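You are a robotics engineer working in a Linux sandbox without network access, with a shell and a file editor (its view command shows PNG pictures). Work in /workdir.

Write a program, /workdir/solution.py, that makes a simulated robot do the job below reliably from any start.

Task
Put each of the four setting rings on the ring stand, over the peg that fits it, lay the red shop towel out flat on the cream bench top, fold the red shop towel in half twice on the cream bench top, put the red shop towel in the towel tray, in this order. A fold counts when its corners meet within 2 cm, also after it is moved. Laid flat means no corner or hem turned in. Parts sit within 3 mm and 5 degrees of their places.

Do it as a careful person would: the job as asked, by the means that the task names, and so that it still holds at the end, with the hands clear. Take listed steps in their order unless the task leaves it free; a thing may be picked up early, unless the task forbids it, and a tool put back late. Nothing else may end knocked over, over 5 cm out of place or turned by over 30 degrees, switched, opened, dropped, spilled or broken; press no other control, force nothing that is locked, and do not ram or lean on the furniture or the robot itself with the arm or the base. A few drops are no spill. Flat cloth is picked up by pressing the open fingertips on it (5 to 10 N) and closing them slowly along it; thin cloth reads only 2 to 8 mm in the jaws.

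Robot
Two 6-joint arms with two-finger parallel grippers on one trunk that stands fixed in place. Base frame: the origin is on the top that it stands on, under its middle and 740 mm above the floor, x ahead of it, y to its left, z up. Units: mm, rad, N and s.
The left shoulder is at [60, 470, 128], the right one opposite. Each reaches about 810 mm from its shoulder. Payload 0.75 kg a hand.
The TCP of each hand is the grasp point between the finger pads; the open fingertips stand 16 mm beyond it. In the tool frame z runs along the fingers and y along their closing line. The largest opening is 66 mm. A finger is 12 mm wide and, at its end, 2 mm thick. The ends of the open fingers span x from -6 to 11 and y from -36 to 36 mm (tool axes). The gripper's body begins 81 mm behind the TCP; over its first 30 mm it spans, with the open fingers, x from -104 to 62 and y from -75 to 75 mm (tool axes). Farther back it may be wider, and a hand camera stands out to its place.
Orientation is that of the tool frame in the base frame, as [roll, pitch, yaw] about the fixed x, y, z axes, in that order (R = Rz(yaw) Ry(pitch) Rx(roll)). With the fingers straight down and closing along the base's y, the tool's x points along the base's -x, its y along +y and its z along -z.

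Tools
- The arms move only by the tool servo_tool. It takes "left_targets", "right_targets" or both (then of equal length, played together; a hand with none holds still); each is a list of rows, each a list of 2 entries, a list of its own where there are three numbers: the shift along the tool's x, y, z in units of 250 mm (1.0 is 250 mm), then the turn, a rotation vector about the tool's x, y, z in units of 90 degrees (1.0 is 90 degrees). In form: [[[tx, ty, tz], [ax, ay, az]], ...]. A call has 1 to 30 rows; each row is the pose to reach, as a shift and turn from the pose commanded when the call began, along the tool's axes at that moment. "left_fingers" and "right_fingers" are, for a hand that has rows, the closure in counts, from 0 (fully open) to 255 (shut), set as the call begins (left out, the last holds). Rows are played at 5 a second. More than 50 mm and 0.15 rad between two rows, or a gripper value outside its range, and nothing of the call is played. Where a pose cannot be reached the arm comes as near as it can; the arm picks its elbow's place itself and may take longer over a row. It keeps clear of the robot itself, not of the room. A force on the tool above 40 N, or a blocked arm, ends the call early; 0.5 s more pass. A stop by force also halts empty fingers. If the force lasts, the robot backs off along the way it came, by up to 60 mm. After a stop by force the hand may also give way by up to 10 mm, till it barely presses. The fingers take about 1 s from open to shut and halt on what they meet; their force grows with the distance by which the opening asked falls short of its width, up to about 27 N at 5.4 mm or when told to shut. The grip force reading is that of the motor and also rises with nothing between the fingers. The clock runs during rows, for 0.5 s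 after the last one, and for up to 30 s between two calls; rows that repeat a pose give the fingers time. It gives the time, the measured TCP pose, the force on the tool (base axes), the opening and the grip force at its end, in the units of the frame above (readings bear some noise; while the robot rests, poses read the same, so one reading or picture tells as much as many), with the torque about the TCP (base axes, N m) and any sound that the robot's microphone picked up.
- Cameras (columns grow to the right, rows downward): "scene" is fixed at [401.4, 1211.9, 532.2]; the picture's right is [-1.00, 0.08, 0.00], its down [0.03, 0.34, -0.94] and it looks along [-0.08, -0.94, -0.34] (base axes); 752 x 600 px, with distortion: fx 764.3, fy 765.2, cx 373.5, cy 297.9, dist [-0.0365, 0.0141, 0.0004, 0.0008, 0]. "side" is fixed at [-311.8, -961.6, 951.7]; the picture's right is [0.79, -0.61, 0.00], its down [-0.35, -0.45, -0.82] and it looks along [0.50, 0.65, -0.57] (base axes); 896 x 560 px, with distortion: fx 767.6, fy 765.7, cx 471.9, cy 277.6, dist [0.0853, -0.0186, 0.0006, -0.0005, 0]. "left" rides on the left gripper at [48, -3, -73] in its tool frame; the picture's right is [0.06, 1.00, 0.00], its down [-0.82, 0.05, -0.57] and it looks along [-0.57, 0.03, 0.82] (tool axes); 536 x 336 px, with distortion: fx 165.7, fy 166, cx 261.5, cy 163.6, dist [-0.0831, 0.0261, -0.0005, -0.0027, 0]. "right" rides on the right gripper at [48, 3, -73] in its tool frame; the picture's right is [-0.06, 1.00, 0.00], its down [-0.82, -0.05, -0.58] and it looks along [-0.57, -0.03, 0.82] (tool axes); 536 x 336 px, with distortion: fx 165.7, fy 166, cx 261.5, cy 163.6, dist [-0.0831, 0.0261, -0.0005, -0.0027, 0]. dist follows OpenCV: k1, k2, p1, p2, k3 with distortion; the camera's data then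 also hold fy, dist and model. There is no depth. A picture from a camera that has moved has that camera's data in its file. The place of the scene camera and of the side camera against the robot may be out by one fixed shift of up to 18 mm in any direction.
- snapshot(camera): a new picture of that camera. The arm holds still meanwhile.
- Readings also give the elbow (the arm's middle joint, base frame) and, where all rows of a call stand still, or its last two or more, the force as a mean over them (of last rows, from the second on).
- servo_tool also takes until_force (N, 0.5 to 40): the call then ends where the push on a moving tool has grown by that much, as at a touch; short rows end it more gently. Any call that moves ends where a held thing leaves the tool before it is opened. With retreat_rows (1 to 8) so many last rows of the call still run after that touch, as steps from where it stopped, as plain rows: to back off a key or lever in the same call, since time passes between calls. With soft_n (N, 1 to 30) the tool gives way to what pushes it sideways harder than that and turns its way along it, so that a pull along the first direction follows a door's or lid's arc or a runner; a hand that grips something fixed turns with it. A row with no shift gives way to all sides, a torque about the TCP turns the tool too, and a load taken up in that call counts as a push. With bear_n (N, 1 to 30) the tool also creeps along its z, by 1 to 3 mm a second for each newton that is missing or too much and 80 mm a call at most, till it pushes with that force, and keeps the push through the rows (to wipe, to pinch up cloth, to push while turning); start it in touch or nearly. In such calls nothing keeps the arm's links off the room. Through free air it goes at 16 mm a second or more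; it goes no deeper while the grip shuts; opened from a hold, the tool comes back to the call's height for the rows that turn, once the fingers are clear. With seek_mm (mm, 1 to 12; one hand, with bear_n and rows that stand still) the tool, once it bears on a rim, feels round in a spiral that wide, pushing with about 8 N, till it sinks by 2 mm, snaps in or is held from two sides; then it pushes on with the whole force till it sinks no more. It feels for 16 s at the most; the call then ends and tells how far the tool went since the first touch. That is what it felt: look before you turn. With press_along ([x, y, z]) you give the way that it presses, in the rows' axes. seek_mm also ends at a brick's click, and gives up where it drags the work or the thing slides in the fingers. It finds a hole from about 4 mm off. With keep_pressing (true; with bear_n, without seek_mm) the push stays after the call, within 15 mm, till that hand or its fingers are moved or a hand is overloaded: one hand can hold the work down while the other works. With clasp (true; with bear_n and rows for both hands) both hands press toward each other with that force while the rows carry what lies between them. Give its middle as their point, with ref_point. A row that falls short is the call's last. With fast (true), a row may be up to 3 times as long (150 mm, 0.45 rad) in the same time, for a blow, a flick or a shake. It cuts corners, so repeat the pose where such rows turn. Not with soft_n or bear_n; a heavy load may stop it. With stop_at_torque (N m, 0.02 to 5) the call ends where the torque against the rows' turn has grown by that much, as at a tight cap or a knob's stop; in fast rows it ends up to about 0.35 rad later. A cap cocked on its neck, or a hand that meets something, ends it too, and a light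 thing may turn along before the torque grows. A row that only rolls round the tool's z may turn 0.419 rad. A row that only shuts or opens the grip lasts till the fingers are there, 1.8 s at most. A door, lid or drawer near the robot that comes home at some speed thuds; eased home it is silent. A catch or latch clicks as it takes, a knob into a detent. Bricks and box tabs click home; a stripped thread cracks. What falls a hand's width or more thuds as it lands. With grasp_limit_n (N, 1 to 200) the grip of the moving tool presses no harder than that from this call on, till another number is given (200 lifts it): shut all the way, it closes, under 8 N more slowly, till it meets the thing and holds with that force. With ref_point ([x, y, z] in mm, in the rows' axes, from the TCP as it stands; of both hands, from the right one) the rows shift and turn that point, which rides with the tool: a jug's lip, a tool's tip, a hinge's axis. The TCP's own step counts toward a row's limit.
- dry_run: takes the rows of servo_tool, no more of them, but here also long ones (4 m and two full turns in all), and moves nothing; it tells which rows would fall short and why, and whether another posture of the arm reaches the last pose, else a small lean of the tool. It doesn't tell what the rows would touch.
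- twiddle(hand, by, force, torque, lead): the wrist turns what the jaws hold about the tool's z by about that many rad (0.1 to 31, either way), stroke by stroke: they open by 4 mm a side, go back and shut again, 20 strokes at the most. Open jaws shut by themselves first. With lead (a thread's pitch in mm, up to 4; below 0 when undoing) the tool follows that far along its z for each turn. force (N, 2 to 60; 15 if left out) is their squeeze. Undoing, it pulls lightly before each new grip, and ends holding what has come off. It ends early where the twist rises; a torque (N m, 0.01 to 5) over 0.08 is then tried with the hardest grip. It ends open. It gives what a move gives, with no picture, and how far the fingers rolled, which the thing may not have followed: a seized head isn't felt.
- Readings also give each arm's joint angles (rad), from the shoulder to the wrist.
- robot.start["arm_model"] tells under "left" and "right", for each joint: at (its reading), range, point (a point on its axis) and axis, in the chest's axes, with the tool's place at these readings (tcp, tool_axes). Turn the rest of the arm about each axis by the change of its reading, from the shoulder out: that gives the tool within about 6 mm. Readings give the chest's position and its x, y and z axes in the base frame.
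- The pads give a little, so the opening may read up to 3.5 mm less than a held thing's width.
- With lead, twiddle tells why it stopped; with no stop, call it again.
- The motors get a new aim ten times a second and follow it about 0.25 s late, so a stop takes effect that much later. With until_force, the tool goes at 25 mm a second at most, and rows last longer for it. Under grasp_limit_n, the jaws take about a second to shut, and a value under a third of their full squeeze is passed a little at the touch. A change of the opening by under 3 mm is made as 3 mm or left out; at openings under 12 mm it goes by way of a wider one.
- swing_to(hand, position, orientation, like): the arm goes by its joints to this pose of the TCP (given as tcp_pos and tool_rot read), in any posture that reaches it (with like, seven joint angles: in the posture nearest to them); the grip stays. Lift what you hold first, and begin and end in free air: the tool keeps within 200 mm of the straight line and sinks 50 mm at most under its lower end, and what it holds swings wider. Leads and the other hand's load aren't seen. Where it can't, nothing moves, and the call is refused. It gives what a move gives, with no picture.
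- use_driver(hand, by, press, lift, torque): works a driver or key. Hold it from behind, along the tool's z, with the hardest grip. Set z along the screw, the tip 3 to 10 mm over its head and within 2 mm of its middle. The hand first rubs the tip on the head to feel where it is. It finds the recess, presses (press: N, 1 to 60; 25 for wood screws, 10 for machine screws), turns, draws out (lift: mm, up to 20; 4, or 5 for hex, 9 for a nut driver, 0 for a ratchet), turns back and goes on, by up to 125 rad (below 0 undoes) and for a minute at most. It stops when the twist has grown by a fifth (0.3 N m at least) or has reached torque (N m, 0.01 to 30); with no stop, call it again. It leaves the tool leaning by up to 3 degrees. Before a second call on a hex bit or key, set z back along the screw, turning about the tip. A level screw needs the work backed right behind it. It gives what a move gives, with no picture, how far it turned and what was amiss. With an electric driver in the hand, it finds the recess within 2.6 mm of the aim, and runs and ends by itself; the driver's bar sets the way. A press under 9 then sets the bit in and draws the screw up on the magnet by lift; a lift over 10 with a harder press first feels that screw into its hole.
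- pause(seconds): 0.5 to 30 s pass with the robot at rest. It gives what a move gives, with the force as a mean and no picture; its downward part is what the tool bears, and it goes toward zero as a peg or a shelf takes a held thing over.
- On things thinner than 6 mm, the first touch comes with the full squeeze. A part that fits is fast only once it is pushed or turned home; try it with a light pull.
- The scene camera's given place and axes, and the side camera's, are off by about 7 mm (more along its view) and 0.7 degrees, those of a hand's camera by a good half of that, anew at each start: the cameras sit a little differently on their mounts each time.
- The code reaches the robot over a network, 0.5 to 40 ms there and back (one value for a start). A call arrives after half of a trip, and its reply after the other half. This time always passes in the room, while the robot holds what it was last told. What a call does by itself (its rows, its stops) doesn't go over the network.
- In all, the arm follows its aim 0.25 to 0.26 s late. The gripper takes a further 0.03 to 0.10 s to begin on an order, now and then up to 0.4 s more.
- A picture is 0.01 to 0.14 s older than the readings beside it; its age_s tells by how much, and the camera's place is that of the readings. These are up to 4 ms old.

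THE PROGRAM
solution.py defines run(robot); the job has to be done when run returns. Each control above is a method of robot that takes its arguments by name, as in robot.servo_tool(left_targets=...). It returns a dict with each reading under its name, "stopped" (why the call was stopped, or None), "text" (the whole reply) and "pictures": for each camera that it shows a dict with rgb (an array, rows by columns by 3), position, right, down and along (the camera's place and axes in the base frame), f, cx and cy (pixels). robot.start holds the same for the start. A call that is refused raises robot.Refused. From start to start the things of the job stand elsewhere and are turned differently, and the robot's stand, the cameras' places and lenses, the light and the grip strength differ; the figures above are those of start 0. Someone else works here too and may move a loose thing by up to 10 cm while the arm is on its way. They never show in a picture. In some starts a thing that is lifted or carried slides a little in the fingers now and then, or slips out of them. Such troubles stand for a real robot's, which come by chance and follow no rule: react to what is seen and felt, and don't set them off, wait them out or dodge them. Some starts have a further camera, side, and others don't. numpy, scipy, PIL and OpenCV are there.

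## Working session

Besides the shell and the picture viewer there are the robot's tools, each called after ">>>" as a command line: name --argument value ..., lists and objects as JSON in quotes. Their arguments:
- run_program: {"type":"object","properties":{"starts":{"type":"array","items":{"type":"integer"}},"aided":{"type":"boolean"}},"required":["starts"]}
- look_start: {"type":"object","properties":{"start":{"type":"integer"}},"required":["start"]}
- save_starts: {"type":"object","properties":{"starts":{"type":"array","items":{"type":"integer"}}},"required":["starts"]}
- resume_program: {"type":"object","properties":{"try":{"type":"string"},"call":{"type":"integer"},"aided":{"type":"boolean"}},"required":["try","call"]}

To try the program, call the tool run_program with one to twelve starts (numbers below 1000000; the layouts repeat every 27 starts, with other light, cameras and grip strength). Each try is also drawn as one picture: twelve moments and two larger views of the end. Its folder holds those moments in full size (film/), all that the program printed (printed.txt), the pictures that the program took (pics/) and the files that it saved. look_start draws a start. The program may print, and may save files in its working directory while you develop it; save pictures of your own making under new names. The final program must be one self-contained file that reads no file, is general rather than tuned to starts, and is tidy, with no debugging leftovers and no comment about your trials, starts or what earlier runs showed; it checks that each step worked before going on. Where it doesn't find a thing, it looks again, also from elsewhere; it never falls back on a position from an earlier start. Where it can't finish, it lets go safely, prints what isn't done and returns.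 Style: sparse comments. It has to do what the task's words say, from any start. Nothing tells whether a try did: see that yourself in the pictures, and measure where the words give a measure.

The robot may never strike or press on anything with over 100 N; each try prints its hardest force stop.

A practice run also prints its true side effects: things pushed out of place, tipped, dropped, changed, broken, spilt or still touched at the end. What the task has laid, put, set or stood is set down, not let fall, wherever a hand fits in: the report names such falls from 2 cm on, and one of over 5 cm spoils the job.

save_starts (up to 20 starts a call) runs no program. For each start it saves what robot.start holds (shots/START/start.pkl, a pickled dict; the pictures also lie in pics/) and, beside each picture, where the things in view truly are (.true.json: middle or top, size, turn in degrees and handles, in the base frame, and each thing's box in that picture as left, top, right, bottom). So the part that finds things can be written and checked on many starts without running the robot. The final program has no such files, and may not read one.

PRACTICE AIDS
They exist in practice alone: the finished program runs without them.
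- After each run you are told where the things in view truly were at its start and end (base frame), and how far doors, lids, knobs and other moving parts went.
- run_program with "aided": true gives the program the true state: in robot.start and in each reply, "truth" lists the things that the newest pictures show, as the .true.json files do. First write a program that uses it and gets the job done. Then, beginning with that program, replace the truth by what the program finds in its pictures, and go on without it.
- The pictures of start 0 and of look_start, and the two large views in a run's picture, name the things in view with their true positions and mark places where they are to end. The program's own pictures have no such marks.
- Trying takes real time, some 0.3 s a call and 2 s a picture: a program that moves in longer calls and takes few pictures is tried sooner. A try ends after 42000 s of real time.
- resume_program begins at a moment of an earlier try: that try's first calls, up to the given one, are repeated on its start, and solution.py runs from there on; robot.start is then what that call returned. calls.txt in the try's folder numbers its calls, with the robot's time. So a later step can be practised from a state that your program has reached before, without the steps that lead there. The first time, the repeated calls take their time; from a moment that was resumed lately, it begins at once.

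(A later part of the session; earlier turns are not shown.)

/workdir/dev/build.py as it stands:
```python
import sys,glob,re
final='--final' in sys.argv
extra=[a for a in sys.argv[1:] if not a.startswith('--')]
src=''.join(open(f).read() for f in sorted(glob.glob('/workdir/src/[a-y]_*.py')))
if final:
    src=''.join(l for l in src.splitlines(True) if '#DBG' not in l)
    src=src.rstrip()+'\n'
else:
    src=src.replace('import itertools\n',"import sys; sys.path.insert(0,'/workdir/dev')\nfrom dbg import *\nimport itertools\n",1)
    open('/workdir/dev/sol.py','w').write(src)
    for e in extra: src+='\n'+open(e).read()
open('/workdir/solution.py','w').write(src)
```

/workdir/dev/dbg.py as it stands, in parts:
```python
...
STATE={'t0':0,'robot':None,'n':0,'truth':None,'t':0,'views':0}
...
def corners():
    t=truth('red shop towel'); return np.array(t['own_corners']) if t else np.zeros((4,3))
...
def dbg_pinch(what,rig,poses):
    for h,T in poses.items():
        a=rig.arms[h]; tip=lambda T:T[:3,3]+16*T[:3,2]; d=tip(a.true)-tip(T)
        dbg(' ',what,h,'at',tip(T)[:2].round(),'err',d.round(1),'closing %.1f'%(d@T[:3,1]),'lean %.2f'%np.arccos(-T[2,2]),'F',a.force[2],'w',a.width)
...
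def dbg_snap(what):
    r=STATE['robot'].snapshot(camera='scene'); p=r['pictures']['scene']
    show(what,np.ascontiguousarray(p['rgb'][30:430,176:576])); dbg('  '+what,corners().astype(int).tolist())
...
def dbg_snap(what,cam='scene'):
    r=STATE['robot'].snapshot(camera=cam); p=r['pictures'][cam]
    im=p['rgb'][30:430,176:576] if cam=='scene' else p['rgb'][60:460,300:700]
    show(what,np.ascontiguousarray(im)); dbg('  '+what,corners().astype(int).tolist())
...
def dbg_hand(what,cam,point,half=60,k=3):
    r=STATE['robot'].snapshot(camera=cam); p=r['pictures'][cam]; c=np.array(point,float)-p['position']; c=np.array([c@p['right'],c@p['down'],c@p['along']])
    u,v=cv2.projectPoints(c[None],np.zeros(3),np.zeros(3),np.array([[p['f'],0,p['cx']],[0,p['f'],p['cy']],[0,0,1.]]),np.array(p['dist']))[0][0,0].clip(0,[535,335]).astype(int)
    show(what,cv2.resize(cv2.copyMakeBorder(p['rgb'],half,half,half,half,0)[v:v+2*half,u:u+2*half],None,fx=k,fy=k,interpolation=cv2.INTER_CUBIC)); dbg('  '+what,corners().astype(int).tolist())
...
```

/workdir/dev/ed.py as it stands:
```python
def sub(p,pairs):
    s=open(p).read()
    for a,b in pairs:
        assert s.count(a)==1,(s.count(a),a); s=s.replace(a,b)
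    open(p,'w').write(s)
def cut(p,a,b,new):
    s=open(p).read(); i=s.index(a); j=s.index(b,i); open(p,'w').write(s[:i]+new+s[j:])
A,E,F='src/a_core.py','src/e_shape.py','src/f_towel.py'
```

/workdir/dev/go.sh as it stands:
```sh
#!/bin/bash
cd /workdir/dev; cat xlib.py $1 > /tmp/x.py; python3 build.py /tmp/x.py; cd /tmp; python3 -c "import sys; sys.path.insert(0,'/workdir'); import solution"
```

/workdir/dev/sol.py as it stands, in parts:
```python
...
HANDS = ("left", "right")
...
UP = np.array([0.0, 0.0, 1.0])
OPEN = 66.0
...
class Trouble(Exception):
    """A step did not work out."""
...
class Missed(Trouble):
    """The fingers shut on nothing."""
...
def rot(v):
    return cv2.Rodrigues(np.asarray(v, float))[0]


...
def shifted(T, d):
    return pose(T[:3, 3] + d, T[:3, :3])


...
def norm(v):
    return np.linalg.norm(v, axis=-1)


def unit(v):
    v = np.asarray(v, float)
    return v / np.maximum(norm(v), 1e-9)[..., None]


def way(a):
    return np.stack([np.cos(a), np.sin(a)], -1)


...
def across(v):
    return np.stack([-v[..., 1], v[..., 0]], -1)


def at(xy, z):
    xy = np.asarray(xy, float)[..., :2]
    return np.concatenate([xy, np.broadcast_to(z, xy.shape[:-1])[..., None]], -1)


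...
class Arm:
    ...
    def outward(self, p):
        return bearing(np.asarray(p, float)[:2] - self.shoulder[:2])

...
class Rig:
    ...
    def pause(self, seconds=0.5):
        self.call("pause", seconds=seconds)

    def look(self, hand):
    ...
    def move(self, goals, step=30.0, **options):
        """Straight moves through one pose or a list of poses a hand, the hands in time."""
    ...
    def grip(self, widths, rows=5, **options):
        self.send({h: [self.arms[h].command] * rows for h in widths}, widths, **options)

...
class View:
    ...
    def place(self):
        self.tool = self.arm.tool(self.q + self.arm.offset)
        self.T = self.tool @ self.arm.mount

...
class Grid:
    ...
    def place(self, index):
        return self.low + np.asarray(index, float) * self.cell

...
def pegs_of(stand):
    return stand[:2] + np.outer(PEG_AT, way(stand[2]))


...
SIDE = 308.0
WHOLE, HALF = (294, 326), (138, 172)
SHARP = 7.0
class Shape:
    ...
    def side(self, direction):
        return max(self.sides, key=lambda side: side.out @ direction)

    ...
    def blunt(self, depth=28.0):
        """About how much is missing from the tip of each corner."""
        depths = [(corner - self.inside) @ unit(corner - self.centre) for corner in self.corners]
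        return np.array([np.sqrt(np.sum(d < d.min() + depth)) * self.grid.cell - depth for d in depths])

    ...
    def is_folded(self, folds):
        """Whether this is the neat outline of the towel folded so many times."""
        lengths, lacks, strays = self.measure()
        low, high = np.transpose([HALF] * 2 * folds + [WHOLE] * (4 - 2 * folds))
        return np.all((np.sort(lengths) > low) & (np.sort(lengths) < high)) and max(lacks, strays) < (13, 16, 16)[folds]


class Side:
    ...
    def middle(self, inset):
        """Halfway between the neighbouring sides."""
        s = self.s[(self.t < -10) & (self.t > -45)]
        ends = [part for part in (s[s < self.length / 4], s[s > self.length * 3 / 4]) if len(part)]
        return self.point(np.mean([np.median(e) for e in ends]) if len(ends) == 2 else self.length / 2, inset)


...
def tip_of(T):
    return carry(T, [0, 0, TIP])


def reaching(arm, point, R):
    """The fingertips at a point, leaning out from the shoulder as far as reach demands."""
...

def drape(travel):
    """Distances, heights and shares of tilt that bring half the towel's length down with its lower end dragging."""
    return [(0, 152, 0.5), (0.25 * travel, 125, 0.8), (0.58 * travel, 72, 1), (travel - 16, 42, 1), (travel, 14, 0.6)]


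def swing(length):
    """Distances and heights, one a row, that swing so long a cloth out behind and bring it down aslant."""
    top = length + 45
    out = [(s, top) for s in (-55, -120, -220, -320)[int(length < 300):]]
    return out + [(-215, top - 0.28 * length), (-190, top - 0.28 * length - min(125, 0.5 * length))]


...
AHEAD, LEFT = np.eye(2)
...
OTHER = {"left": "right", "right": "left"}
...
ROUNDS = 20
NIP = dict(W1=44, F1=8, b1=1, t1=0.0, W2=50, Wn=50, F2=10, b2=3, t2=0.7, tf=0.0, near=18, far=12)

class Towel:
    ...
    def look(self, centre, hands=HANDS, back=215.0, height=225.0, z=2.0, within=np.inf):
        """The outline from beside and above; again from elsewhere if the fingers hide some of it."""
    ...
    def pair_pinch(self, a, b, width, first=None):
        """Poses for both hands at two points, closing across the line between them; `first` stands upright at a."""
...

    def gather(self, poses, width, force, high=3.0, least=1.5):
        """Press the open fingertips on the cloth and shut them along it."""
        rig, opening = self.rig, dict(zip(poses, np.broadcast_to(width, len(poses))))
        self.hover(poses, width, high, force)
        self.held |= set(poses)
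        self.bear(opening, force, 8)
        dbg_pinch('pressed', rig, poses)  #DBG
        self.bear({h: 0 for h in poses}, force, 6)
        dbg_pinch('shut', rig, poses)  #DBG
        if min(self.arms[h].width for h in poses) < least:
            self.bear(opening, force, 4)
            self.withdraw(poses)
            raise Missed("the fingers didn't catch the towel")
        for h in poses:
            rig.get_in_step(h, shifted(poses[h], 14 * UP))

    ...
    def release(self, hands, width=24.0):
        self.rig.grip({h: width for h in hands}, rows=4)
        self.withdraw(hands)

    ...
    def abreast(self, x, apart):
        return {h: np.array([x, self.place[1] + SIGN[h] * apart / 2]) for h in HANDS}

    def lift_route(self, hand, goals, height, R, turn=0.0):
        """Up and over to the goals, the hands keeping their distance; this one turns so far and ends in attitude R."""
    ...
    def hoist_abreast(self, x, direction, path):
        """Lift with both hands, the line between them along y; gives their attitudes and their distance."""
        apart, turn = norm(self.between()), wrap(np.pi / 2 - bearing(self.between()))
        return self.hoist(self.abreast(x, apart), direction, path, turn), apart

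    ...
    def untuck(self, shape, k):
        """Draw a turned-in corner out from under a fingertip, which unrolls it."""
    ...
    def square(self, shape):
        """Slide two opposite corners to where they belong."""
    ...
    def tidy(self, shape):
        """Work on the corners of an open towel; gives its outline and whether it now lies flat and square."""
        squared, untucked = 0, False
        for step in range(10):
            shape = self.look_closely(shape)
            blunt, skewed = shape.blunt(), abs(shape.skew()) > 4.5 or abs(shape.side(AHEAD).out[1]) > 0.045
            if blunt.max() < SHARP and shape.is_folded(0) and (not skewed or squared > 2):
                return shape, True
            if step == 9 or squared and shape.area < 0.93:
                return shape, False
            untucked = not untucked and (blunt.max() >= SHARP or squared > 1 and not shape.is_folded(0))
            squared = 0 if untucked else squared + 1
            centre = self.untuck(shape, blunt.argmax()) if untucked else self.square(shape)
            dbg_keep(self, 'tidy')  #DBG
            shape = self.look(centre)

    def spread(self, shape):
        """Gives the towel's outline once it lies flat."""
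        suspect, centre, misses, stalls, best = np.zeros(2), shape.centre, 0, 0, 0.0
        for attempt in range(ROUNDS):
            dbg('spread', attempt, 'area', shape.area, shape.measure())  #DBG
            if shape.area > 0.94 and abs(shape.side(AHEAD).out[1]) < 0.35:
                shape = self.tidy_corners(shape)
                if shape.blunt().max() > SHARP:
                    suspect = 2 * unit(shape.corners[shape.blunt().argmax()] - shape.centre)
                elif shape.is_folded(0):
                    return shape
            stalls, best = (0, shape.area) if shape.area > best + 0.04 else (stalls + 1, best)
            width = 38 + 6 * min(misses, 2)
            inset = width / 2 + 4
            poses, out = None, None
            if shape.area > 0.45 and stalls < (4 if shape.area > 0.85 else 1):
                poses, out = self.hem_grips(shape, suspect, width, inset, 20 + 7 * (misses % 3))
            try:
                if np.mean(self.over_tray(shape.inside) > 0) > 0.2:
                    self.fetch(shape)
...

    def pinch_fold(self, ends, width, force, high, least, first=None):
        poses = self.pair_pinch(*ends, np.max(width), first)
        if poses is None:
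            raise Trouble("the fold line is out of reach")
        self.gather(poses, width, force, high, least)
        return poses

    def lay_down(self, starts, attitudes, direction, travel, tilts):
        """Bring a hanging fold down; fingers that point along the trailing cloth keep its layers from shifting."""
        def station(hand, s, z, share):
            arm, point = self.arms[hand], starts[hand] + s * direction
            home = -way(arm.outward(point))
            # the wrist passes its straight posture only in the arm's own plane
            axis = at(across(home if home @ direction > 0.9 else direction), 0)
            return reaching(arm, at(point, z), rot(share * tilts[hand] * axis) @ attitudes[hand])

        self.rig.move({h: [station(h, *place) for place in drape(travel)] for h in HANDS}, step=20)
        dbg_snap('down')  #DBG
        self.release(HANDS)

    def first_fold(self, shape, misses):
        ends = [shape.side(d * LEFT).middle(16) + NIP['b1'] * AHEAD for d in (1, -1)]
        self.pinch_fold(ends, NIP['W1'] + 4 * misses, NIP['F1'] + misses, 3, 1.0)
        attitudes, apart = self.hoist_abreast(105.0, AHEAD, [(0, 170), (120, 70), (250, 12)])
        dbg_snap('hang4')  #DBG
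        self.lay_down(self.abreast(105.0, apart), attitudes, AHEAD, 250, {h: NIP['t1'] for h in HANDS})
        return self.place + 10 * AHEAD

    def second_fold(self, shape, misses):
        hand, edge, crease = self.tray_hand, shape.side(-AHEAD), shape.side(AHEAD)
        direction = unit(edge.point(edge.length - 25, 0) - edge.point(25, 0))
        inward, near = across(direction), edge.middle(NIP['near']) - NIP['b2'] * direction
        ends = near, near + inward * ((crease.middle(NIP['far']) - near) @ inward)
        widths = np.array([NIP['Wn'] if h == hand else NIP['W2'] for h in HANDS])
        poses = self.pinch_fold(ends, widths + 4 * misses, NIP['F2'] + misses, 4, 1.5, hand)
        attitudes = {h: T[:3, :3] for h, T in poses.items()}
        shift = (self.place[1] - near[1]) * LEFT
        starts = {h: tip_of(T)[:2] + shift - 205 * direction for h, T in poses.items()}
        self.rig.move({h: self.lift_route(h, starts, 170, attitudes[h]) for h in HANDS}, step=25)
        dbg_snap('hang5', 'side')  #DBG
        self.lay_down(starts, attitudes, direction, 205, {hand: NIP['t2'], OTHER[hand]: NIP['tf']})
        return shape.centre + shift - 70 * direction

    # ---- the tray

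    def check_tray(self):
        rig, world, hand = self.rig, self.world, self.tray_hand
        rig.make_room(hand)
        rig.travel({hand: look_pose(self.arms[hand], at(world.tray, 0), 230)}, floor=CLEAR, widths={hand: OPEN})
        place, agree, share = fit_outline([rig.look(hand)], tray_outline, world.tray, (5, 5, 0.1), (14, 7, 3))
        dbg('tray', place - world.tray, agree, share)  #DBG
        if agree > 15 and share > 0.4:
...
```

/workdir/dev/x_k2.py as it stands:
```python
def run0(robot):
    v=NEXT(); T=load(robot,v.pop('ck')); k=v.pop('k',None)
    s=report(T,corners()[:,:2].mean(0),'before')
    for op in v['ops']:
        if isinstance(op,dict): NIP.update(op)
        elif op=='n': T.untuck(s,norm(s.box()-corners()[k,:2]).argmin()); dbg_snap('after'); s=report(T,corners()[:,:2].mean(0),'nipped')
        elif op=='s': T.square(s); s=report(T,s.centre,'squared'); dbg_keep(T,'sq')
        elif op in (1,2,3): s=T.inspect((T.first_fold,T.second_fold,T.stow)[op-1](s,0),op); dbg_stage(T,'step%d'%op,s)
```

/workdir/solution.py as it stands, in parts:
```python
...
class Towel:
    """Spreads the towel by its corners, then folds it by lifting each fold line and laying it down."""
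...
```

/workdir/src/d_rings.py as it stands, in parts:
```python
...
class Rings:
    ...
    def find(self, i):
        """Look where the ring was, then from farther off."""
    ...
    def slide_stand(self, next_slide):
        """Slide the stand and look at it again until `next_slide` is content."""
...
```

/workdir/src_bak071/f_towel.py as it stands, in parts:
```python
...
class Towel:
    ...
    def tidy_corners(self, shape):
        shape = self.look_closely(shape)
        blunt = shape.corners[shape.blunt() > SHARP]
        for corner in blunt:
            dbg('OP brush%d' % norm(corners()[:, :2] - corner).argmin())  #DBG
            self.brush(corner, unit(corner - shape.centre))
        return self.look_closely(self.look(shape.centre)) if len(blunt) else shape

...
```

```bash
cd /workdir && sed -n 290,330p src/f_towel.py; echo ------; cat src/d_rings.py | sed -n 215,344p; cat dev/seq.py dev/fr.py dev/res.sh dev/r.sh
```

```text
                yield cost, hand, T, width, out

    def take(self, grips):
        """Pinch in the best of these ways; gives the hand and the way out of the cloth there."""
        grips = list(grips)
        if not grips:
            raise Trouble("the towel is out of reach")
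        _, hand, T, width, out = min(grips, key=lambda grip: grip[0])
        if not self.held:
            self.park([OTHER[hand]])
        self.gather({hand: T}, width, 8, high=6)
        return hand, out

    def take_outermost(self, shape, attempt):
        tips = [shape.extreme(direction) for direction in compass(12)]
        return self.take((cost - 0.04 * norm(tip - shape.centre), *grip)
                         for tip in tips for h in HANDS for cost, *grip in self.tip_grips(h, shape, tip, attempt))

    def trail(self, hand, out):
        """Let the towel hang from one hand and draw it out along the bench, so that a corner comes last."""
        end = {hand: self.abreast(FAR, 90.0)[hand]}
        attitudes = self.hoist(end, AHEAD, swing(380) + [(0, 0)], -bearing(out))
        dbg_snap('hang1')  #DBG
        self.fling(end, attitudes, AHEAD, swing(380))

    def unfurl(self, shape, attempt):
        """Hang the towel by two opposite corners and lay it down again, its hems trailing."""
        holder, out = self.take_outermost(shape, attempt)
        self.trail(holder, out)
        free = OTHER[holder]
        for attempt in range(4):
            shape = self.look(self.place + [60, 0], [free], 190, within=FAR - 130)
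            try:
                self.take(self.tip_grips(free, shape, shape.extreme(-AHEAD), attempt, self.arms[holder].true[:2, 3]))
                break
            except Missed:
                if attempt == 3:
                    raise
        attitudes, _ = self.hoist_abreast(470.0, AHEAD, swing(230) + [(0, 0)])
        apart = self.stretch()
        dbg_snap('hang2')  #DBG
------
        if self.held:
            arm, i, _, _ = self.held
            self.rig.pause(1.0)
            if arm.width > 2 * OUTER[i] - 5:
                self.rig.press(arm.name, 4)
            self.world.rings[i] = at(arm.true[:3, 3], RING_HIGH)
            self.let_go(18)

    def check_stand(self):
        """Measure the stand's place and see which pegs carry their rings."""
        rig, world = self.rig, self.world
        arm = min(rig.arms.values(), key=lambda a: a.span(world.stand))
        rig.make_room(arm.name)
        for distance in (130, 190):
            aim = at(world.stand[:2] - 25 * way(arm.outward(world.stand)), BASE_HIGH)
            rig.travel({arm.name: look_pose(arm, aim, distance)}, floor=CLEAR, widths={arm.name: OPEN})
            view = rig.look(arm.name)
            place, _, share = max((world.fit_stand([view], world.stand + [0, 0, turn], (14, 7, 3, 2))
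                                   for turn in (0, 0.15, -0.15, 0.3, -0.3)), key=lambda fit: fit[1])
            brown = traits(view.unhidden()) @ BROWN
            faces = [view.sample(brown, at(peg + (OUTER[i] - 3) * compass(24), BASE_HIGH + RING_HIGH), np.nan)
                     for i, peg in enumerate(pegs_of(place))]
            dbg('check stand', place, share, [(np.mean(f > 0.5).round(2), np.mean(f < 0.5).round(2)) for f in faces])  #DBG
            if share > 0.5:
                world.stand = place
                world.seated |= {i for i, face in enumerate(faces) if np.mean(face < 0.5) > 0.85}
                world.seated -= {i for i, face in enumerate(faces) if np.mean(face > 0.5) > 0.25}
                world.rings = {i: top for i, top in world.rings.items() if i not in world.seated}
                return
        raise Lost("the ring stand has moved")

    def seat_all(self):
        world, order, stale, searches = self.world, [0, 1, 2, 3], False, 0
        for _ in range(24):
            loose = [i for i in order if i not in world.seated]
            try:
                if stale:
                    stale, searches = False, searches + 1
                    if searches > 5:
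                        break
                    if look_around(self.rig, world):
                        self.check_stand()
                elif not loose:
                    self.check_stand()
                    if len(world.seated) == 4:
                        return
                else:
                    self.find(loose[0])
                    arm, lean, other = self.plan(loose[0])
                    self.pick(arm, loose[0], lean)
                    self.thread() if other is None else self.set_down(other)
            except Trouble as trouble:
                dbg('TROUBLE', trouble)  #DBG
                self.free_hand()
                stale = isinstance(trouble, Lost)
                order = [i for i in order if i not in loose[:1]] + loose[:1]
        raise Trouble("not on its peg: " + ", ".join(RINGS[i] + " ring" for i in order if i not in world.seated))

    # ---- making room on the bench

    def drag(self, i, shift):
        """Slide the stand by one of its rings."""
        rig, top, shift = self.rig, self.seat_of(i) + 4 * UP, at(shift, 0)
        cost, T, arm = min(((*self.best_grip(arm, top, i, lean, True, shift), arm)
                            for arm in rig.arms.values() for lean in LEANS), key=lambda grip: grip[0])
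        if T is None:
            raise Trouble("can't get hold of the ring stand")
        rig.make_room(arm.name)
        rig.travel({arm.name: rig.raised(arm, T, T[2, 3] + 45)}, floor=CLEAR, widths={arm.name: 2 * OUTER[i] + 14}, rest=0)
        rig.creep(arm.name, [shifted(T, z * UP) for z in (28, 16, 6, 0)])
        first = arm.true[:2, 3]
        try:
            rig.grip({arm.name: 0})
            dbg('drag', RINGS[i], arm.name, shift, 'cost', cost, 'width', arm.width)  #DBG
            if abs(arm.width - 2 * OUTER[i]) < 5:
                rig.move({arm.name: shifted(T, shift)}, step=12, rest=2)
                dbg('  dragged', arm.true[:3, 3] - T[:3, 3] - shift, arm.force)  #DBG
        finally:
            self.world.stand = self.world.stand + at(arm.true[:2, 3] - first, 0)
            rig.grip({arm.name: 2 * OUTER[i] + 14}, rows=3)
            rig.move({arm.name: rig.raised(arm, arm.true, arm.true[2, 3] + 35)}, step=8, rest=0)

    def way_out(self, area, half):
        """The shortest clear slide that takes the stand off an area."""
        world, shifts = self.world, Grid((-200, -100), (420, 520), 20.0).xy.reshape(-1, 2)
        rim = at(box_outline(np.zeros(3), world.stand, STAND_HALF, 0.0, BLUE)[0][::3], 5.0)
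        swept = rim + at(shifts, 0)[:, None, None] * np.linspace(0, 1, 9)[:, None, None]
        room = world.gap(swept, ["stand"] + [("peg", i) for i in range(4)])
        cost = norm(shifts) + 10 * np.maximum(-box_gap(swept[:, -1], area, half, 500).min(1), 0)
        cost += 0.04 * norm(shifts) * np.maximum(20 - room, 0).sum(2).mean(1)
        cost += 2 * np.maximum(np.minimum(room[:, 0].min(), 45) - room[:, -1].min(1), 0)
        span = np.min([arm.span(pegs_of(world.stand)[2] + shifts) for arm in self.rig.arms.values()], 0)
        cost += 1e4 * ~world.on_bench(swept[:, -1], 10).all(1) + 3 * np.maximum(span - max(590, span[norm(shifts).argmin()]), 0)
        return shifts[cost.argmin()]

    def slide_stand(self, next_slide):
        """Slide the stand and look at it again until `next_slide` is content."""
        for _ in range(6):
            try:
                self.check_stand()
                i, shift = next_slide()
                if norm(shift) < 12:
                    return True
                self.drag(i, shift)
            except Lost:
                look_around(self.rig, self.world)
            except Trouble as trouble:
                dbg('TROUBLE', trouble)  #DBG
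                self.rig.pause()
        return False

    def move_aside(self, area, half):
        def next_slide():
            return 2, self.way_out(area, half) * self.way_out(area, half - 20).any()

        self.home = self.world.stand
        if next_slide()[1].any():
            self.slide_stand(next_slide)

    def put_back(self):
        def next_slide():
            off = pegs_of(self.home) - pegs_of(self.world.stand)
            return (2, off[2]) if norm(off[2]) > 12 else (0, off[0] * (norm(off[0]) > 20))

        if self.home is not None:
            self.world.heap = None
            if not self.slide_stand(next_slide):
                raise Trouble("the ring stand isn't back in its place")


import sys,re,glob,numpy as np
for d in sorted(glob.glob('runs/%s_*'%sys.argv[1]),key=lambda d:int(d.split('start')[1])):
    if len(sys.argv)>2 and d.split('start')[1] not in sys.argv[2:]: continue
    o=[]; order=range(4)
    for l in open(d+'/log.txt').read().splitlines():
        n=l.split()[0][1:] if l.strip() else ''
        if ' hang1 ' in l: o.append('| U'+n)
        elif ' hang3 ' in l: o.append('| L'+n); order=np.argsort(np.array(eval(l.split('hang3')[1]))[:,2]); o.append('t%d%d'%tuple(sorted(order[:2])))
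        elif 'shape area' in l:
            a=l.split()[4][-3:] if l.split()[4][0]=='0' else '1.0'
            if o and re.fullmatch(r'\.\d\d|1\.0',o[-1]) and abs(float(o[-1])-float(a))<0.05: o.pop()
            o.append(a)
        elif 'CORNERS' in l: o.append('('+' '.join(x if x[0]!='.' else '.'+''.join(x.split('/')[2:]) for x in l.split()[3:])+')')
        elif 'TROUBLE' in l: o.append('!'+l.split('TROUBLE')[1][1:22].replace("the fingers didn't ca",'miss'))
        elif 'STAGE' in l: o.append('FLAT' if 'flat' in l else '| %s@%s %s'%(l.split()[3].upper(),n,re.search(r'near (\[.*?\])',l)[1].replace(' ','')))
        elif 'OP ' in l: o.append('| '+l.split('OP ')[1]+'@'+n)
        elif 'END' in l or 'FAILED' in l or 'Error' in l: o.append(l[:90])
    print(d[5:],' '.join(o))
"""fold report: corners in stack order (bottom..top), relative to their mean"""
import sys,re,glob,numpy as np
D=sorted(glob.glob('runs/*')); D=D[int(sys.argv[1]):] if sys.argv[1][0]=='-' else [d for d in D if d[5:8] in sys.argv[1:]]
I=lambda v:str(np.round(v).astype(int).tolist()).replace(' ','')
for d in D:
    w=[]; o=None; out=''
    for l in open(d+'/log.txt').read().splitlines():
        n=l.split()[0][1:] if l.strip() else ''
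        if 'VARIANT' in l: print(l.split('ops=')[-1])
        if 'shape area' in l: P=np.array(eval(re.search(r'true (\[\[.*\]\])',l)[1]),float)
        if ' shut ' in l and 'err' in l: w=(w+[l.split()[-1][:-1]])[-2:]
        if 'TROUBLE' in l and o is not None or 'Error' in l or 'Trouble:' in l or 'Refusal:' in l: print('   ',l[:100])
        if ' hang4 ' in l:
            k=np.argsort(P[:,1]); (rn,rf),(ln,lf)=[sorted(j,key=lambda k:P[k,0]) for j in (k[:2],k[2:])]; o=[rn,rf,lf,ln]; H=np.array(eval(l.split('hang4')[1]))
            sk=(np.linalg.norm((P[lf]-P[rn])[:2])-np.linalg.norm((P[rf]-P[ln])[:2]))/2**.5
            out='%s %s F1 skew %.0f z%s w %s hang dz %s'%(d[5:],n,sk,I(P[o,2]),'/'.join(w),I([H[lf,2]-H[ln,2],H[rf,2]-H[rn,2]]))
        elif ' hang5 ' in l and o: H=np.array(eval(l.split('hang5')[1]))[o]; out='   %s F2 w %s hang %s flare %s'%(n,'/'.join(w),I(H[:,2].mean()-H[:,2]),I(H[:,1]-H[:,1].mean()))
        elif ' pinched ' in l: out='   %s ST w %s'%(n,w[-1])
        elif ' hang' in l: o=None
        if 'STAGE step' in l and o and out:
            C=P[o]; seen='| seen'+l.split('seen')[1].split('area')[0]
            if 'F1' in out: print(out,'->',I((C[2]-C[3])[:2]),I((C[1]-C[0])[:2]),seen)
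            else: print(out,'-> x',I(C[:,0]-C[:,0].mean()),'y',I(C[:,1]-C[:,1].mean()),'z',I(C[:,2]),'MAX %.0f/%.0f'%(np.linalg.norm(C[:,None,:2]-C[:,:2],axis=-1).max(),np.linalg.norm(C[:,None]-C,axis=-1).max()),seen)
            out=''
#!/bin/bash
# res.sh n : logs of the last n runs and a montage of their RESULT shapes
cd /workdir; date; F=""
for d in $(ls -d runs/* | tail -$1); do grep -hE "VARIANT|RESULT|nip[01]|OP |CRASH|Error|Trouble|TROUBLE|STAGE" $d/log.txt | cut -d'|' -f1,2 | cut -c1-170
for n in $(grep -hE "RESULT|STAGE" $d/log.txt | grep -v before | cut -d' ' -f1 | tr -d '['); do F="$F $(printf '%s/%04d_shape.png' $d $n)"; done; done
python3 dev/mont.py /tmp/m.png 5 320 $F
#!/bin/bash
cd /workdir; date; for d in $(ls -d runs/* | tail -$1); do grep -hE "VARIANT|RESULT|CRASH|Error|Trouble|TROUBLE" $d/log.txt | grep -v before | sed 's/^\[\([0-9]*\) [0-9]*s\] RESULT//; s/.*ops=/@'${d:5:3}' /' | cut -c1-150; done
```

```bash
cd /workdir && for d in $(ls -d runs/* | tail -7); do grep -hE "VARIANT|shut \[|again|released|STAGE" $d/log.txt | cut -c1-260; done; cat src/c_scene.py | sed -n 1,140p
```

```text
[0 0s] VARIANT ck='079_start40/ck_276',o=[1,2,3,0],ops=[dict(b2=4,Wn=46,W2=48,F2=7,near=26,far=10,dz=18,again=[('r',22,36,4)]),(2,([(0,150,1.0),(110,100,1.0),(180,45,.9),(205,14,.5)],(0.85,0),30))]
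[287 422s] RESULT   shut [3.3, 2.7] long [-129,-144,136,136] side [-9,0,5,3] z [1,1,1,3] MAX 280
[295 431s]   again [[212, 161, 3], [200, -79, 2], [204, -87, 1], [214, 160, 1]]
[296 431s] RESULT   again [3.3, 3.3] long [-118,-126,121,122] side [-8,-4,7,5] z [2,1,1,3] MAX 248
[311 445s] RESULT F2 released long [-6,5,-1,2] side [5,2,-3,-4] z [1,3,5,7] MAX 11
[314 450s] STAGE step2 near [4, 10, 8, 4] max 13 open 0.27 | seen [160, 159, 151, 160] lacks 6 strays 4 area 0.267 | [[213, 163, 7], [222, 156, 1], [219, 167, 3], [214, 160, 5]]
[0 0s] VARIANT ck='079_start40/ck_276',o=[1,2,3,0],ops=[dict(b2=4,Wn=46,W2=48,F2=7,near=26,far=10,again=[('lr',8,50,6)]),(2,([(0,150,1.0),(110,100,1.0),(180,45,.9),(205,14,.5)],(0.85,0),30))]
[287 426s] RESULT   shut [3.3, 3.3] long [-139,-143,141,142] side [-4,1,2,0] z [1,1,1,3] MAX 285
[296 440s]   again [[206, 147, 3], [210, -80, 2], [211, -82, 1], [216, 162, 2]]
[297 440s] RESULT   again [3.3, 3.6] long [-117,-119,125,110] side [-1,0,5,-5] z [2,1,2,3] MAX 244
[312 454s] RESULT F2 released long [-5,4,8,-7] side [4,3,3,-10] z [1,3,7,6] MAX 20
[315 458s] STAGE step2 near [15, 9, 6, 6] max 20 open 0.28 | seen [167, 170, 153, 158] lacks 16 strays 16 area 0.277 | [[214, 156, 6], [228, 158, 1], [227, 167, 3], [227, 171, 7]]
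[0 0s] VARIANT ck='079_start40/ck_276',o=[1,2,3,0],ops=[dict(b2=4,Wn=46,W2=48,F2=7,near=26,far=10,dz=8,again=[('r',12,24,4)]),(2,([(0,150,1.0),(110,100,1.0),(180,45,.9),(205,14,.5)],(0.85,0),30))]
[287 427s] RESULT   shut [3.3, 2.7] long [-137,-143,139,141] side [-2,2,2,-1] z [1,1,1,3] MAX 283
[295 439s]   again [[205, 159, 1], [217, -101, 1], [221, -105, 1], [221, 177, 2]]
[296 439s] RESULT   again [3.3, 3.6] long [-134,-138,144,127] side [0,4,6,-10] z [1,1,2,1] MAX 282
[311 454s] RESULT F2 released long [-1,7,9,-16] side [11,15,1,-28] z [1,2,4,1] MAX 49
[314 459s] STAGE step2 near [39, 9, 9, 14] max 49 open 0.29 | seen [168, 158, 168, 193] lacks 27 strays 27 area 0.298 | [[203, 162, 1], [242, 178, 1], [246, 186, 2], [232, 188, 4]]
[0 0s] VARIANT ck='079_start40/ck_276',o=[1,2,3,0],ops=[dict(b2=4,Wn=46,W2=48,F2=6,near=26,far=10,dz=20,again=[('r',28,42,8)]),(2,([(0,145,1.0),(110,95,1.0),(180,45,.9),(205,14,.5)],(0.85,0),30))]
[287 426s] RESULT   shut [3.3, 2.7] long [-140,-143,141,142] side [-4,0,3,1] z [1,1,1,3] MAX 285
[293 432s] RESULT   again [3.3, 6.9] z4.9 long [-115,-126,120,121] side [-7,-3,6,4] z [2,1,1,3] MAX 248
[308 446s] RESULT F2 released long [-7,5,4,-1] side [1,4,2,-7] z [1,3,5,6] MAX 13
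[311 451s] STAGE step2 near [10, 11, 3, 3] max 13 open 0.27 | seen [162, 155, 160, 163] lacks 7 strays 5 area 0.274 | [[217, 160, 6], [225, 154, 1], [228, 166, 3], [226, 165, 5]]
[0 0s] VARIANT ck='079_start40/ck_276',o=[1,2,3,0],ops=[dict(b2=2,Wn=46,W2=48,F2=6,near=20,far=10,dz=20,again=[('r',28,42,8)]),(2,([(0,145,1.0),(110,95,1.0),(180,45,.9),(205,14,.5)],(0.85,0),30))]
[287 422s] RESULT   shut [3.6, 3.3] long [-139,-142,140,140] side [-3,2,2,0] z [1,1,1,3] MAX 282
[293 429s] RESULT   again [3.6, 7.8] z4.9 long [-118,-125,121,122] side [-6,-2,5,3] z [1,1,1,3] MAX 248
[308 443s] RESULT F2 released long [-7,4,2,0] side [5,2,0,-8] z [1,3,6,6] MAX 14
[311 448s] STAGE step2 near [9, 11, 4, 4] max 15 open 0.26 | seen [159, 158, 161, 159] lacks 6 strays 6 area 0.271 | [[212, 161, 6], [225, 155, 1], [222, 166, 3], [220, 164, 6]]
[0 0s] VARIANT ck='079_start40/ck_276',o=[1,2,3,0],ops=[dict(b2=4,Wn=46,W2=48,F2=6,near=22,far=10,dz=12,again=[('r',20,42,8)]),(2,([(0,145,1.0),(110,95,1.0),(180,45,.9),(205,14,.5)],(0.85,0),30))]
[287 422s] RESULT   shut [3.3, 2.7] long [-140,-142,140,141] side [-5,0,4,2] z [1,1,1,3] MAX 283
[293 428s] RESULT   again [3.3, 3.6] z9.9 long [-122,-125,123,123] side [-9,-6,9,6] z [2,1,1,3] MAX 248
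[308 443s] RESULT F2 released long [-7,3,4,-1] side [5,4,0,-9] z [1,3,5,7] MAX 15
[311 448s] STAGE step2 near [10, 10, 5, 5] max 16 open 0.27 | seen [164, 163, 155, 168] lacks 8 strays 6 area 0.281 | [[209, 162, 7], [223, 156, 1], [221, 166, 3], [217, 167, 5]]
[0 0s] VARIANT ck='079_start40/ck_276',o=[1,2,3,0],ops=[dict(b2=4,Wn=46,W2=48,F2=6,near=22,far=10,dz=30,again=[('r',40,46,10)]),(2,([(0,145,1.0),(110,95,1.0),(180,45,.9),(205,14,.5)],(0.85,0),30))]
[287 426s] RESULT   shut [3.3, 3.0] long [-139,-141,140,141] side [-6,-1,5,2] z [1,1,1,3] MAX 282
[293 433s] RESULT   again [3.3, 3.6] z7.8 long [-112,-125,118,119] side [-10,-1,7,4] z [1,1,1,3] MAX 244
[308 448s] RESULT F2 released long [-21,7,11,4] side [-9,6,8,-6] z [2,1,4,4] MAX 36
[311 453s] STAGE step2 near [13, 25, 5, 5] max 36 open 0.27 | seen [156, 167, 157, 160] lacks 8 strays 6 area 0.272 | [[219, 162, 4], [216, 137, 2], [231, 165, 1], [233, 169, 4]]
# ---------------------------------------------------------------- the things on the bench

RINGS = ("tiny", "small", "middle", "large")
OUTER = np.array([16.0, 19.0, 23.0, 27.0])
BORE = np.array([4.0, 7.0, 10.0, 14.0])
PEG_AT = np.array([-92.0, -40.0, 18.0, 84.0])
RING_HIGH, BASE_HIGH, PEG_HIGH, TRAY_HIGH, HEAP_HIGH = 16.0, 20.0, 42.0, 30.0, 85.0
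STAND_HALF = np.array([120.0, 34.0])
TRAY_HALF = np.array([117.5, 117.5])

BRIGHT, STEEL, BROWN, BLUE = np.eye(4)


def traits(tone):
    """How bright, steely, brown and blue each place is; each steps by about 1 at a thing's edge."""
    light, red, blue = np.moveaxis(tone, -1, 0)
    steel = np.clip(6 * (blue - red), -0.3, 1.2) * np.clip((0.45 - blue) / 0.15, 0, 1)
    return np.stack([1.2 * light, steel, 1.6 * (red - blue), 0.8 * (blue - red)], -1)


def is_red(tone):
    return tone[..., 1] + tone[..., 2] - np.maximum(tone[..., 2] - 0.15, 0) * 2 > 0.36


def top_view(views, grid, z):
    """The tones at height z, each place from the views that show it best."""
    points = grid.points(z)
    total, weights = 0.0, 1e-12
    for view in views:
        tone = view.sample(view.unhidden(), points, np.nan)
        weight = np.isfinite(tone[..., :1]) / np.maximum(view.grain(points), 0.3)[..., None] ** 6
        total, weights = total + np.nan_to_num(tone) * weight, weights + weight
    return (total / weights).astype(np.float32), weights[..., 0] > 1e-6


def fit_outline(views, outline, place, spread, reaches, hide=None, slack=0.2):
    """Snap a modelled outline to the edges in the pictures; gives the place and how well it agrees."""
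    place, spread = np.array(place, float), np.array(spread, float)
    tones = [traits(view.unhidden(0.6)) for view in views]
    for view, tone in zip(views, tones):
        if hide is not None:
            tone[view.cover(hide)] = np.nan
    agree, seen = 0, 1
    for reach in reaches:
        rows, seen = [], 1
        for view, tone in zip(views, tones):
            points, normals, weights = outline(view.eye, place)
            grain = view.grain(points)
            t = np.linspace(-1, 1, 41) * (reach + 1.5 * grain[:, None])
            profile = view.sample(tone, points[:, None] + at(normals, 0)[:, None] * t[..., None], np.nan)
            profile = np.einsum("ntc,nc->nt", profile, weights)
            k = int(np.clip(1.3 * np.median(grain / (t[:, 1] - t[:, 0])), 1, 10))
            fall = np.nan_to_num(profile[:, :-2 * k] - profile[:, 2 * k:])
            ridge = np.maximum(fall - 0.75 * fall.max(1, keepdims=True), 0) + 1e-9
            offset = np.sum(ridge * t[:, k:-k], 1) / ridge.sum(1)
            visible = np.isfinite(profile[:, 20]) & (grain < 4)
            sight, slopes = points - view.eye, []
            for nudge in np.diag(spread):
                d = (outline(view.eye, place + 1e-4 * nudge)[0] - points) / 1e-4
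                slopes.append(np.sum(normals * (d - sight * d[:, 2:] / sight[:, 2:])[:, :2], 1))
            rows.append(np.column_stack(slopes + [offset, 0.3 + 0.35 * grain])[visible & (fall.max(1) > 0.18)])
            seen += visible.sum()
        rows = np.vstack(rows)
        if len(rows) < 8:
            return place, 0, 0.0
        slopes, offset, noise = rows[:, :-2], rows[:, -2], rows[:, -1]
        step = np.zeros(len(place))
        for scale in (reach, reach / 2, reach / 4, reach / 4):
            weight = 1 / noise / np.hypot(1, (offset - slopes @ step) / max(scale, 0.7))
            A = slopes * weight[:, None]
            step = np.linalg.solve(A.T @ A + np.eye(len(place)), A.T @ (offset * weight))
        place = place + step * spread
        agree = np.sum(np.abs(offset - slopes @ step) < 1.6 * noise + slack)
    return place, agree, agree / seen


def box_outline(eye, place, half, high, weights):
    points, normals = [], []
    for normal in np.round(compass(4)):
        reach = np.abs(across(normal)) @ half - 6
        edge = carry(frame(place), at(normal * half + np.outer(np.arange(-reach, reach, 9), across(normal)), 0))
        normal = frame(place)[:2, :2] @ normal
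        points.append(at(edge, 0.0 if (eye - edge[0])[:2] @ normal > 0 else high))
        normals.append(np.tile(normal, (len(edge), 1)))
    points = np.vstack(points)
    return points, np.vstack(normals), np.tile(weights, (len(points), 1))


def tray_outline(eye, place):
    return box_outline(eye, place, TRAY_HALF, TRAY_HIGH, BLUE)


def pegs_of(stand):
    return stand[:2] + np.outer(PEG_AT, way(stand[2]))


def stand_outline(eye, place, seated=()):
    parts = [box_outline(eye, place, STAND_HALF - 0.7, BASE_HIGH, BROWN - BRIGHT / 4)]
    normals = compass(24)
    for i, centre in enumerate(pegs_of(place)):
        radius, high = (OUTER[i], BASE_HIGH + RING_HIGH) if i in seated else (BORE[i], PEG_HIGH - 2)
        weights = BROWN if i in seated else (BROWN - BRIGHT) / 2
        facing = (eye[:2] - centre) @ normals.T > radius
        points = at(centre + radius * normals, np.where(facing, BASE_HIGH, high))
        parts.append((points, -normals, np.tile(weights, (len(points), 1))))
    return [np.vstack(p) for p in zip(*parts)]


def fit_ring(view, i, centre, reaches=(3, 1.5, 1.5)):
    """Refine the middle of a ring's top face; also gives the share of its edges that is there."""
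    normals = compass(36)
    edges = at(np.vstack([(OUTER[i] - 0.3) * normals, (BORE[i] - 0.3) * normals]), 0)

    def outline(eye, place):
        return at(place, centre[2]) + edges, np.vstack([normals, -normals]), np.repeat([STEEL, BRIGHT], len(normals), 0)

    place, agree, share = fit_outline([view], outline, centre[:2], (5, 5), reaches)
    return at(place, centre[2]), share * (agree > 15)


def fit_held_ring(view, i, centre):
    """The top face's middle of a ring between the fingers, whatever lies behind it, and how distinct it is."""
    light = view.tones(0.8)[..., 0]
    slope = np.dstack([cv2.Sobel(light, cv2.CV_32F, 1, 0), cv2.Sobel(light, cv2.CV_32F, 0, 1)]) / 8
    shifts = np.stack(np.meshgrid(*[np.arange(-15, 15.1, 0.3)] * 2), -1).reshape(-1, 1, 2)
    score = 0.0
    for radius, signed in ((OUTER[i] - 0.3, False), (BORE[i] - 0.2, True)):
        pixels = view.project(centre + at(radius * compass(40), 0))
        normals = unit(across(np.roll(pixels, -1, 0) - np.roll(pixels, 1, 0)))
        normals *= np.sign(np.sum(normals * (pixels - pixels.mean(0))))
        rise = np.sum(cv2.remap(slope, (pixels + shifts).astype(np.float32), None, cv2.INTER_LINEAR) * normals, -1)
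        score = score + np.sqrt(np.maximum(rise, 0) if signed else np.abs(rise)).mean(1)
    sight = unit(view.rays(view.project(centre) + shifts[score.argmax(), 0]))
    return view.eye + sight * norm(centre - view.eye), score.max() / np.median(score)


def ring_likeness(tone, cell):
    """For each size, how much each place of a top view looks like that ring."""
    steel = np.clip(traits(tone) @ STEEL, 0, 1) * (tone[..., 0] > -1.2)
    light = np.clip(tone[..., 0], -1.3, 0.1)
```

```bash
cd /workdir && cp -r src src_bak115 && cat > /tmp/e1.py <<'EOF'
import sys; sys.path.insert(0,'dev')
from ed import *
sub(F,[
("""NIP = dict(W1=44, F1=8, b1=1, t1=0.0, W2=50, Wn=50, F2=10, b2=3, t2=0.7, tf=0.0, near=18, far=12)""",
 """NIP = dict(W1=44, F1=8, b1=-1, t1=0.6, W2=48, Wn=46, F2=6, b2=3, t2=0.85, near=22, far=10, up=24)"""),
("""    def gather(self, poses, width, force, high=3.0, least=1.5):""","""    def gather(self, poses, width, force, high=3.0, least=1.5, most=OPEN):"""),
("""        if min(self.arms[h].width for h in poses) < least:""","""        if not all(least <= self.arms[h].width <= most for h in poses):"""),
("""            if shape.area > 0.94 and abs(shape.side(AHEAD).out[1]) < 0.35:
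                shape = self.tidy_corners(shape)
                if shape.blunt().max() > SHARP:
                    suspect = 2 * unit(shape.corners[shape.blunt().argmax()] - shape.centre)
                elif shape.is_folded(0):
                    return shape
""","""            if shape.area > 0.93 and abs(shape.side(AHEAD).out[1]) < 0.35 and not misses:
                shape, flat = self.tidy(shape)
                if flat:
                    return shape
                if shape.blunt().max() > SHARP:
                    suspect = 2 * unit(shape.corners[shape.blunt().argmax()] - shape.centre)
"""),
("""            centre = self.untuck(shape, blunt.argmax()) if untucked else self.square(shape)
""","""            try:
                centre = self.untuck(shape, blunt.argmax()) if untucked else self.square(shape)
            except Trouble as trouble:
                dbg('TROUBLE', trouble)  #DBG
                self.rig.pause()
                return self.find(shape.centre), False
"""),
("""            shape = self.look(centre)

    def spread""","""            shape = self.find(centre)

    def spread"""),
])
cut(F,"    def pinch_fold(","    # ---- the tray",'''    def pinch_fold(self, ends, width, force, high, least, first=None):
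        poses = self.pair_pinch(*ends, np.max(width), first)
        if poses is None:
            raise Trouble("the fold line is out of reach")
        self.gather(poses, width, force, high, least, 7.2)
        return poses

    def grip_deeper(self, hand, poses):
        """Raise a ridge and take it again lower down, so that the inner layer is held too."""
        self.rig.move({h: shifted(T, NIP['up'] * UP) for h, T in poses.items()}, step=10)
        self.rig.grip({hand: 42}, rows=3)
        self.rig.move({hand: shifted(poses[hand], 8 * UP)}, step=8)
        dbg_hand('open', hand, tip_of(self.arms[hand].true))  #DBG
        self.rig.grip({hand: 0})
        dbg_pinch('again', self.rig, poses)  #DBG
        if min(arm.width for arm in self.arms.values()) < 1.5:
            raise Missed("the fingers didn't catch the fold")

    def lay_down(self, starts, attitudes, direction, paths):
        """Bring a hanging fold down; fingers that point along the trailing cloth keep its layers from shifting."""
        def station(hand, s, z, tilt):
            arm, point = self.arms[hand], starts[hand] + s * direction
            home = -way(arm.outward(point))
            # the wrist passes its straight posture only in the arm's own plane
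            axis = at(across(home if home @ direction > 0.9 else direction), 0)
            return reaching(arm, at(point, z), rot(tilt * axis) @ attitudes[hand])

        for share in (1.0, 0.7, 0.0):
            try:
                self.rig.move({h: [station(h, s, z, share * tilt) for s, z, tilt in paths[h]] for h in HANDS}, step=28)
                break
            except Refusal as refusal:
                dbg('TROUBLE', refusal)  #DBG
                continue
        dbg_snap('down')  #DBG
        self.release(HANDS)

    def first_fold(self, shape, misses):
        ends = [shape.side(d * LEFT).middle(16) + NIP['b1'] * AHEAD for d in (1, -1)]
        self.pinch_fold(ends, NIP['W1'] + 2 * misses, NIP['F1'] + misses, 3, 1.0)
        attitudes, apart = self.hoist_abreast(105.0, AHEAD, [(0, 170), (120, 70), (250, 12)])
        dbg_snap('hang4')  #DBG
        self.lay_down(self.abreast(105.0, apart), attitudes, AHEAD, {h: FIRST_DRAPE for h in HANDS})
        return self.place + 10 * AHEAD

    def second_fold(self, shape, misses):
        hand, edge, crease = self.tray_hand, shape.side(-AHEAD), shape.side(AHEAD)
        direction = unit(edge.point(edge.length - 25, 0) - edge.point(25, 0))
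        inward, near = across(direction), edge.middle(NIP['near']) - NIP['b2'] * direction
        ends = near, near + inward * ((crease.middle(NIP['far']) - near) @ inward)
        widths = np.array([NIP['Wn'] if h == hand else NIP['W2'] for h in HANDS])
        poses = self.pinch_fold(ends, widths + misses, NIP['F2'] + misses, 4, 1.5, hand)
        self.grip_deeper(hand, poses)
        attitudes = {h: T[:3, :3] for h, T in poses.items()}
        shift = (self.place[1] - near[1]) * LEFT
        starts = {h: tip_of(T)[:2] + shift - 205 * direction for h, T in poses.items()}
        self.rig.move({h: self.lift_route(h, starts, 170, attitudes[h]) for h in HANDS}, step=25)
        dbg_snap('hang5', 'side')  #DBG
        upright = [(s, z + 16 * (z > 30), 0.0) for s, z, _ in SECOND_DRAPE]
        self.lay_down(starts, attitudes, direction, {hand: SECOND_DRAPE, OTHER[hand]: upright})
        return shape.centre + shift - 70 * direction

''')
cut(E,"def drape(travel):","def swing(length)",'''# distances, heights and tilts that bring a hanging fold down with its lower end dragging
FIRST_DRAPE = [(0, 150, 0.3), (62, 123, 0.48), (145, 80, 0.6), (234, 42, 0.6), (250, 14, 0.36)]
SECOND_DRAPE = [(0, 145, 0.85), (110, 95, 0.85), (180, 45, 0.76), (205, 14, 0.42)]


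''')
sub(E,[("WHOLE, HALF = (294, 326), (138, 172)","WHOLE, HALF = (294, 326), (138, 175)"),("(13, 16, 16)[folds]","(13, 16, 18)[folds]")])
sub('src/d_rings.py',[("""            if not self.slide_stand(next_slide):
                raise""","""            self.slide_stand(next_slide)
            if norm(pegs_of(self.home) - pegs_of(self.world.stand)).max() > 40:
                raise""")])
EOF
python3 /tmp/e1.py && grep -n "slide_stand" -A3 src/d_rings.py | head -40; cat dev/fake.py
```

```text
310:    def slide_stand(self, next_slide):
311-        """Slide the stand and look at it again until `next_slide` is content."""
312-        for _ in range(6):
313-            try:
--
332:            self.slide_stand(next_slide)
333-
334-    def put_back(self):
335-        def next_slide():
--
341:            self.slide_stand(next_slide)
342-            if norm(pegs_of(self.home) - pegs_of(self.world.stand)).max() > 40:
343-                raise Trouble("the ring stand isn't back in its place")
344-
"""Kinematic dry run of the current solution.py for every line of the queue."""
import sys,os,pickle,traceback; sys.path.insert(0,'/workdir'); os.makedirs('/tmp/fake',exist_ok=True); os.chdir('/tmp/fake')
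import solution as S, numpy as np, cv2
def send(s,paths,widths=None,**o):
    rows=max(map(len,paths.values()))
    for k in range(rows):
        for h,p in paths.items():
            a=s.arms[h]; a.command=p[min(k,len(p)-1)]; a.q=a.command+(a.play(a.command,1)+a.play(a.command,-1))/2
            if widths and h in widths: a.width=max(widths[h],4)
            W['stretch']=max(W['stretch'],a.stretch(a.true)); W['spin']=max(W['spin'],abs(a.q[5])); W['pitch']=min(W['pitch'],a.q[4]); W['limit']=min(W['limit'],(a.q-a.limits[:,0]).min(),(a.limits[:,1]-a.q).min()); W['roll']=max(W['roll'],abs(a.q[3])); W['room']=min(W['room'],TT[0].room(a.true,a.width)); W['low']=min(W['low'],S.carry(a.true,S.HAND_CLOUD[27:])[:,2].min())
        g=S.hand_gap(*[a.true for a in s.arms.values()])
        if g<W['gap']: W['gap']=g; WH[0]='>'.join(f.name for f in traceback.extract_stack()[2:-2])+str([a.true[:3,3].round().tolist() for a in s.arms.values()])
S.Rig.send=send; S.Rig.pause=lambda *a:None
S.Rig.get_in_step=lambda s,h,goal=None: goal is None or s.move({h:goal})
for n in 'dbg_snap dbg_hand dbg_stage dbg_keep dbg_pinch dbg_shape dbg_blunt dbg'.split(): setattr(S,n,lambda *a,**k:None)
class R: start={}; Refused=Exception
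WH=[0]; load=S.load; TT=[0]
def myload(robot,ck):
    T=TT[0]=load(robot,ck); n=int(ck.split('_')[-1]); vs=[]
    with open('/workdir/runs/'+ck.split('/')[0]+'/views.pkl','rb') as f:
        try:
            while 1: vs.append(pickle.load(f))
        except EOFError: pass
    V=[]
    for d in [d for d in vs if d['call']<=n+int(os.environ.get('AFTER',0))][-2:]:
        v=S.View.__new__(S.View); v.rgb=np.ascontiguousarray(cv2.imdecode(d['png'],1)[...,::-1]); v.K,v.dist,v.T,v.bench=d['K'],d['dist'],d['T'],None; V.append(v)
    shape=S.Shape(V,T.world); T.look=lambda *a,**k:shape; T.rig.look=lambda h:V[0]
    return T
S.load=myload
for line in open('/tmp/queue.txt').read().split('\n'):
    if not line.strip(): continue
    S.NEXT=lambda:eval('dict(%s)'%line); W=dict(stretch=0,spin=0,pitch=9,gap=999,room=999,low=999,limit=9,roll=0)
    try: S.run0(R); r='ok'
    except Exception as e: r=traceback.format_exc()[-120:]
    print(line,'->',{k:round(float(v),2) for k,v in W.items()},r,WH[0] if W['gap']<15 else '')
```

```bash
cd /workdir && cat > dev/x_full.py <<'EOF'
_inspect=Towel.inspect
def _spy(s,c,f):
    if STATE['t']>LIMIT and not f: raise Trouble('time')
    return _inspect(s,c,f)
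Towel.inspect=_spy; LIMIT=1300
EOF
echo "ck='076_start40/ck_233',k=1,ops=[1,2,3]" > /tmp/queue.txt && bash dev/go.sh x_k2.py && python3 -m pyflakes solution.py 2>/dev/null | grep -v "may be undefined" | head
```

```text
(no output)
```

>>> resume_program --try "076_start40" --call 233 --aided true

```text
start 40: the program ran to its end; ended at 453 s after 66 calls; force stops 0; side effects: none; picture: runs/116_start40/film.png
truly, at the start (base frame, mm): ring stand middle [579.0, 304.0, 21.0], turned -146.0 degrees; tiny setting ring middle [404.0, -546.0, 8.0], turned -106.0 degrees; small setting ring middle [540.0, -369.0, 8.0], turned -37.0 degrees; middle setting ring middle [526.0, -223.0, 8.0], turned -151.0 degrees; large setting ring middle [652.0, -296.0, 8.0], turned -109.0 degrees; red shop towel middle [265.0, 337.0, 17.0], its own corners [[238.0, 333.0, 1.0], [201.0, 272.0, 7.0], [188.0, 291.0, 29.0], [381.0, 425.0, 1.0]], 24% lying open; cream bench top top [335.0, 30.0, 0.0], turned -90.0 degrees; towel tray top [320.0, -320.0, 4.0], turned -90.0 degrees; towel tray middle [320.0, -320.0, 15.0], turned -90.0 degrees
truly, at the end (base frame, mm): ring stand middle [579.0, 304.0, 21.0], turned -146.0 degrees; tiny setting ring middle [404.0, -546.0, 8.0], turned -106.0 degrees; small setting ring middle [540.0, -369.0, 8.0], turned -37.0 degrees; middle setting ring middle [526.0, -223.0, 8.0], turned -151.0 degrees; large setting ring middle [652.0, -296.0, 8.0], turned -109.0 degrees; red shop towel middle [322.0, -324.0, 8.0], its own corners [[241.0, -256.0, 13.0], [253.0, -250.0, 6.0], [265.0, -233.0, 5.0], [264.0, -233.0, 10.0]], 29% lying open; cream bench top top [335.0, 30.0, 0.0], turned -90.0 degrees; towel tray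 top [320.0, -320.0, 4.0], turned -90.0 degrees; towel tray middle [320.0, -320.0, 15.0], turned -90.0 degrees
```

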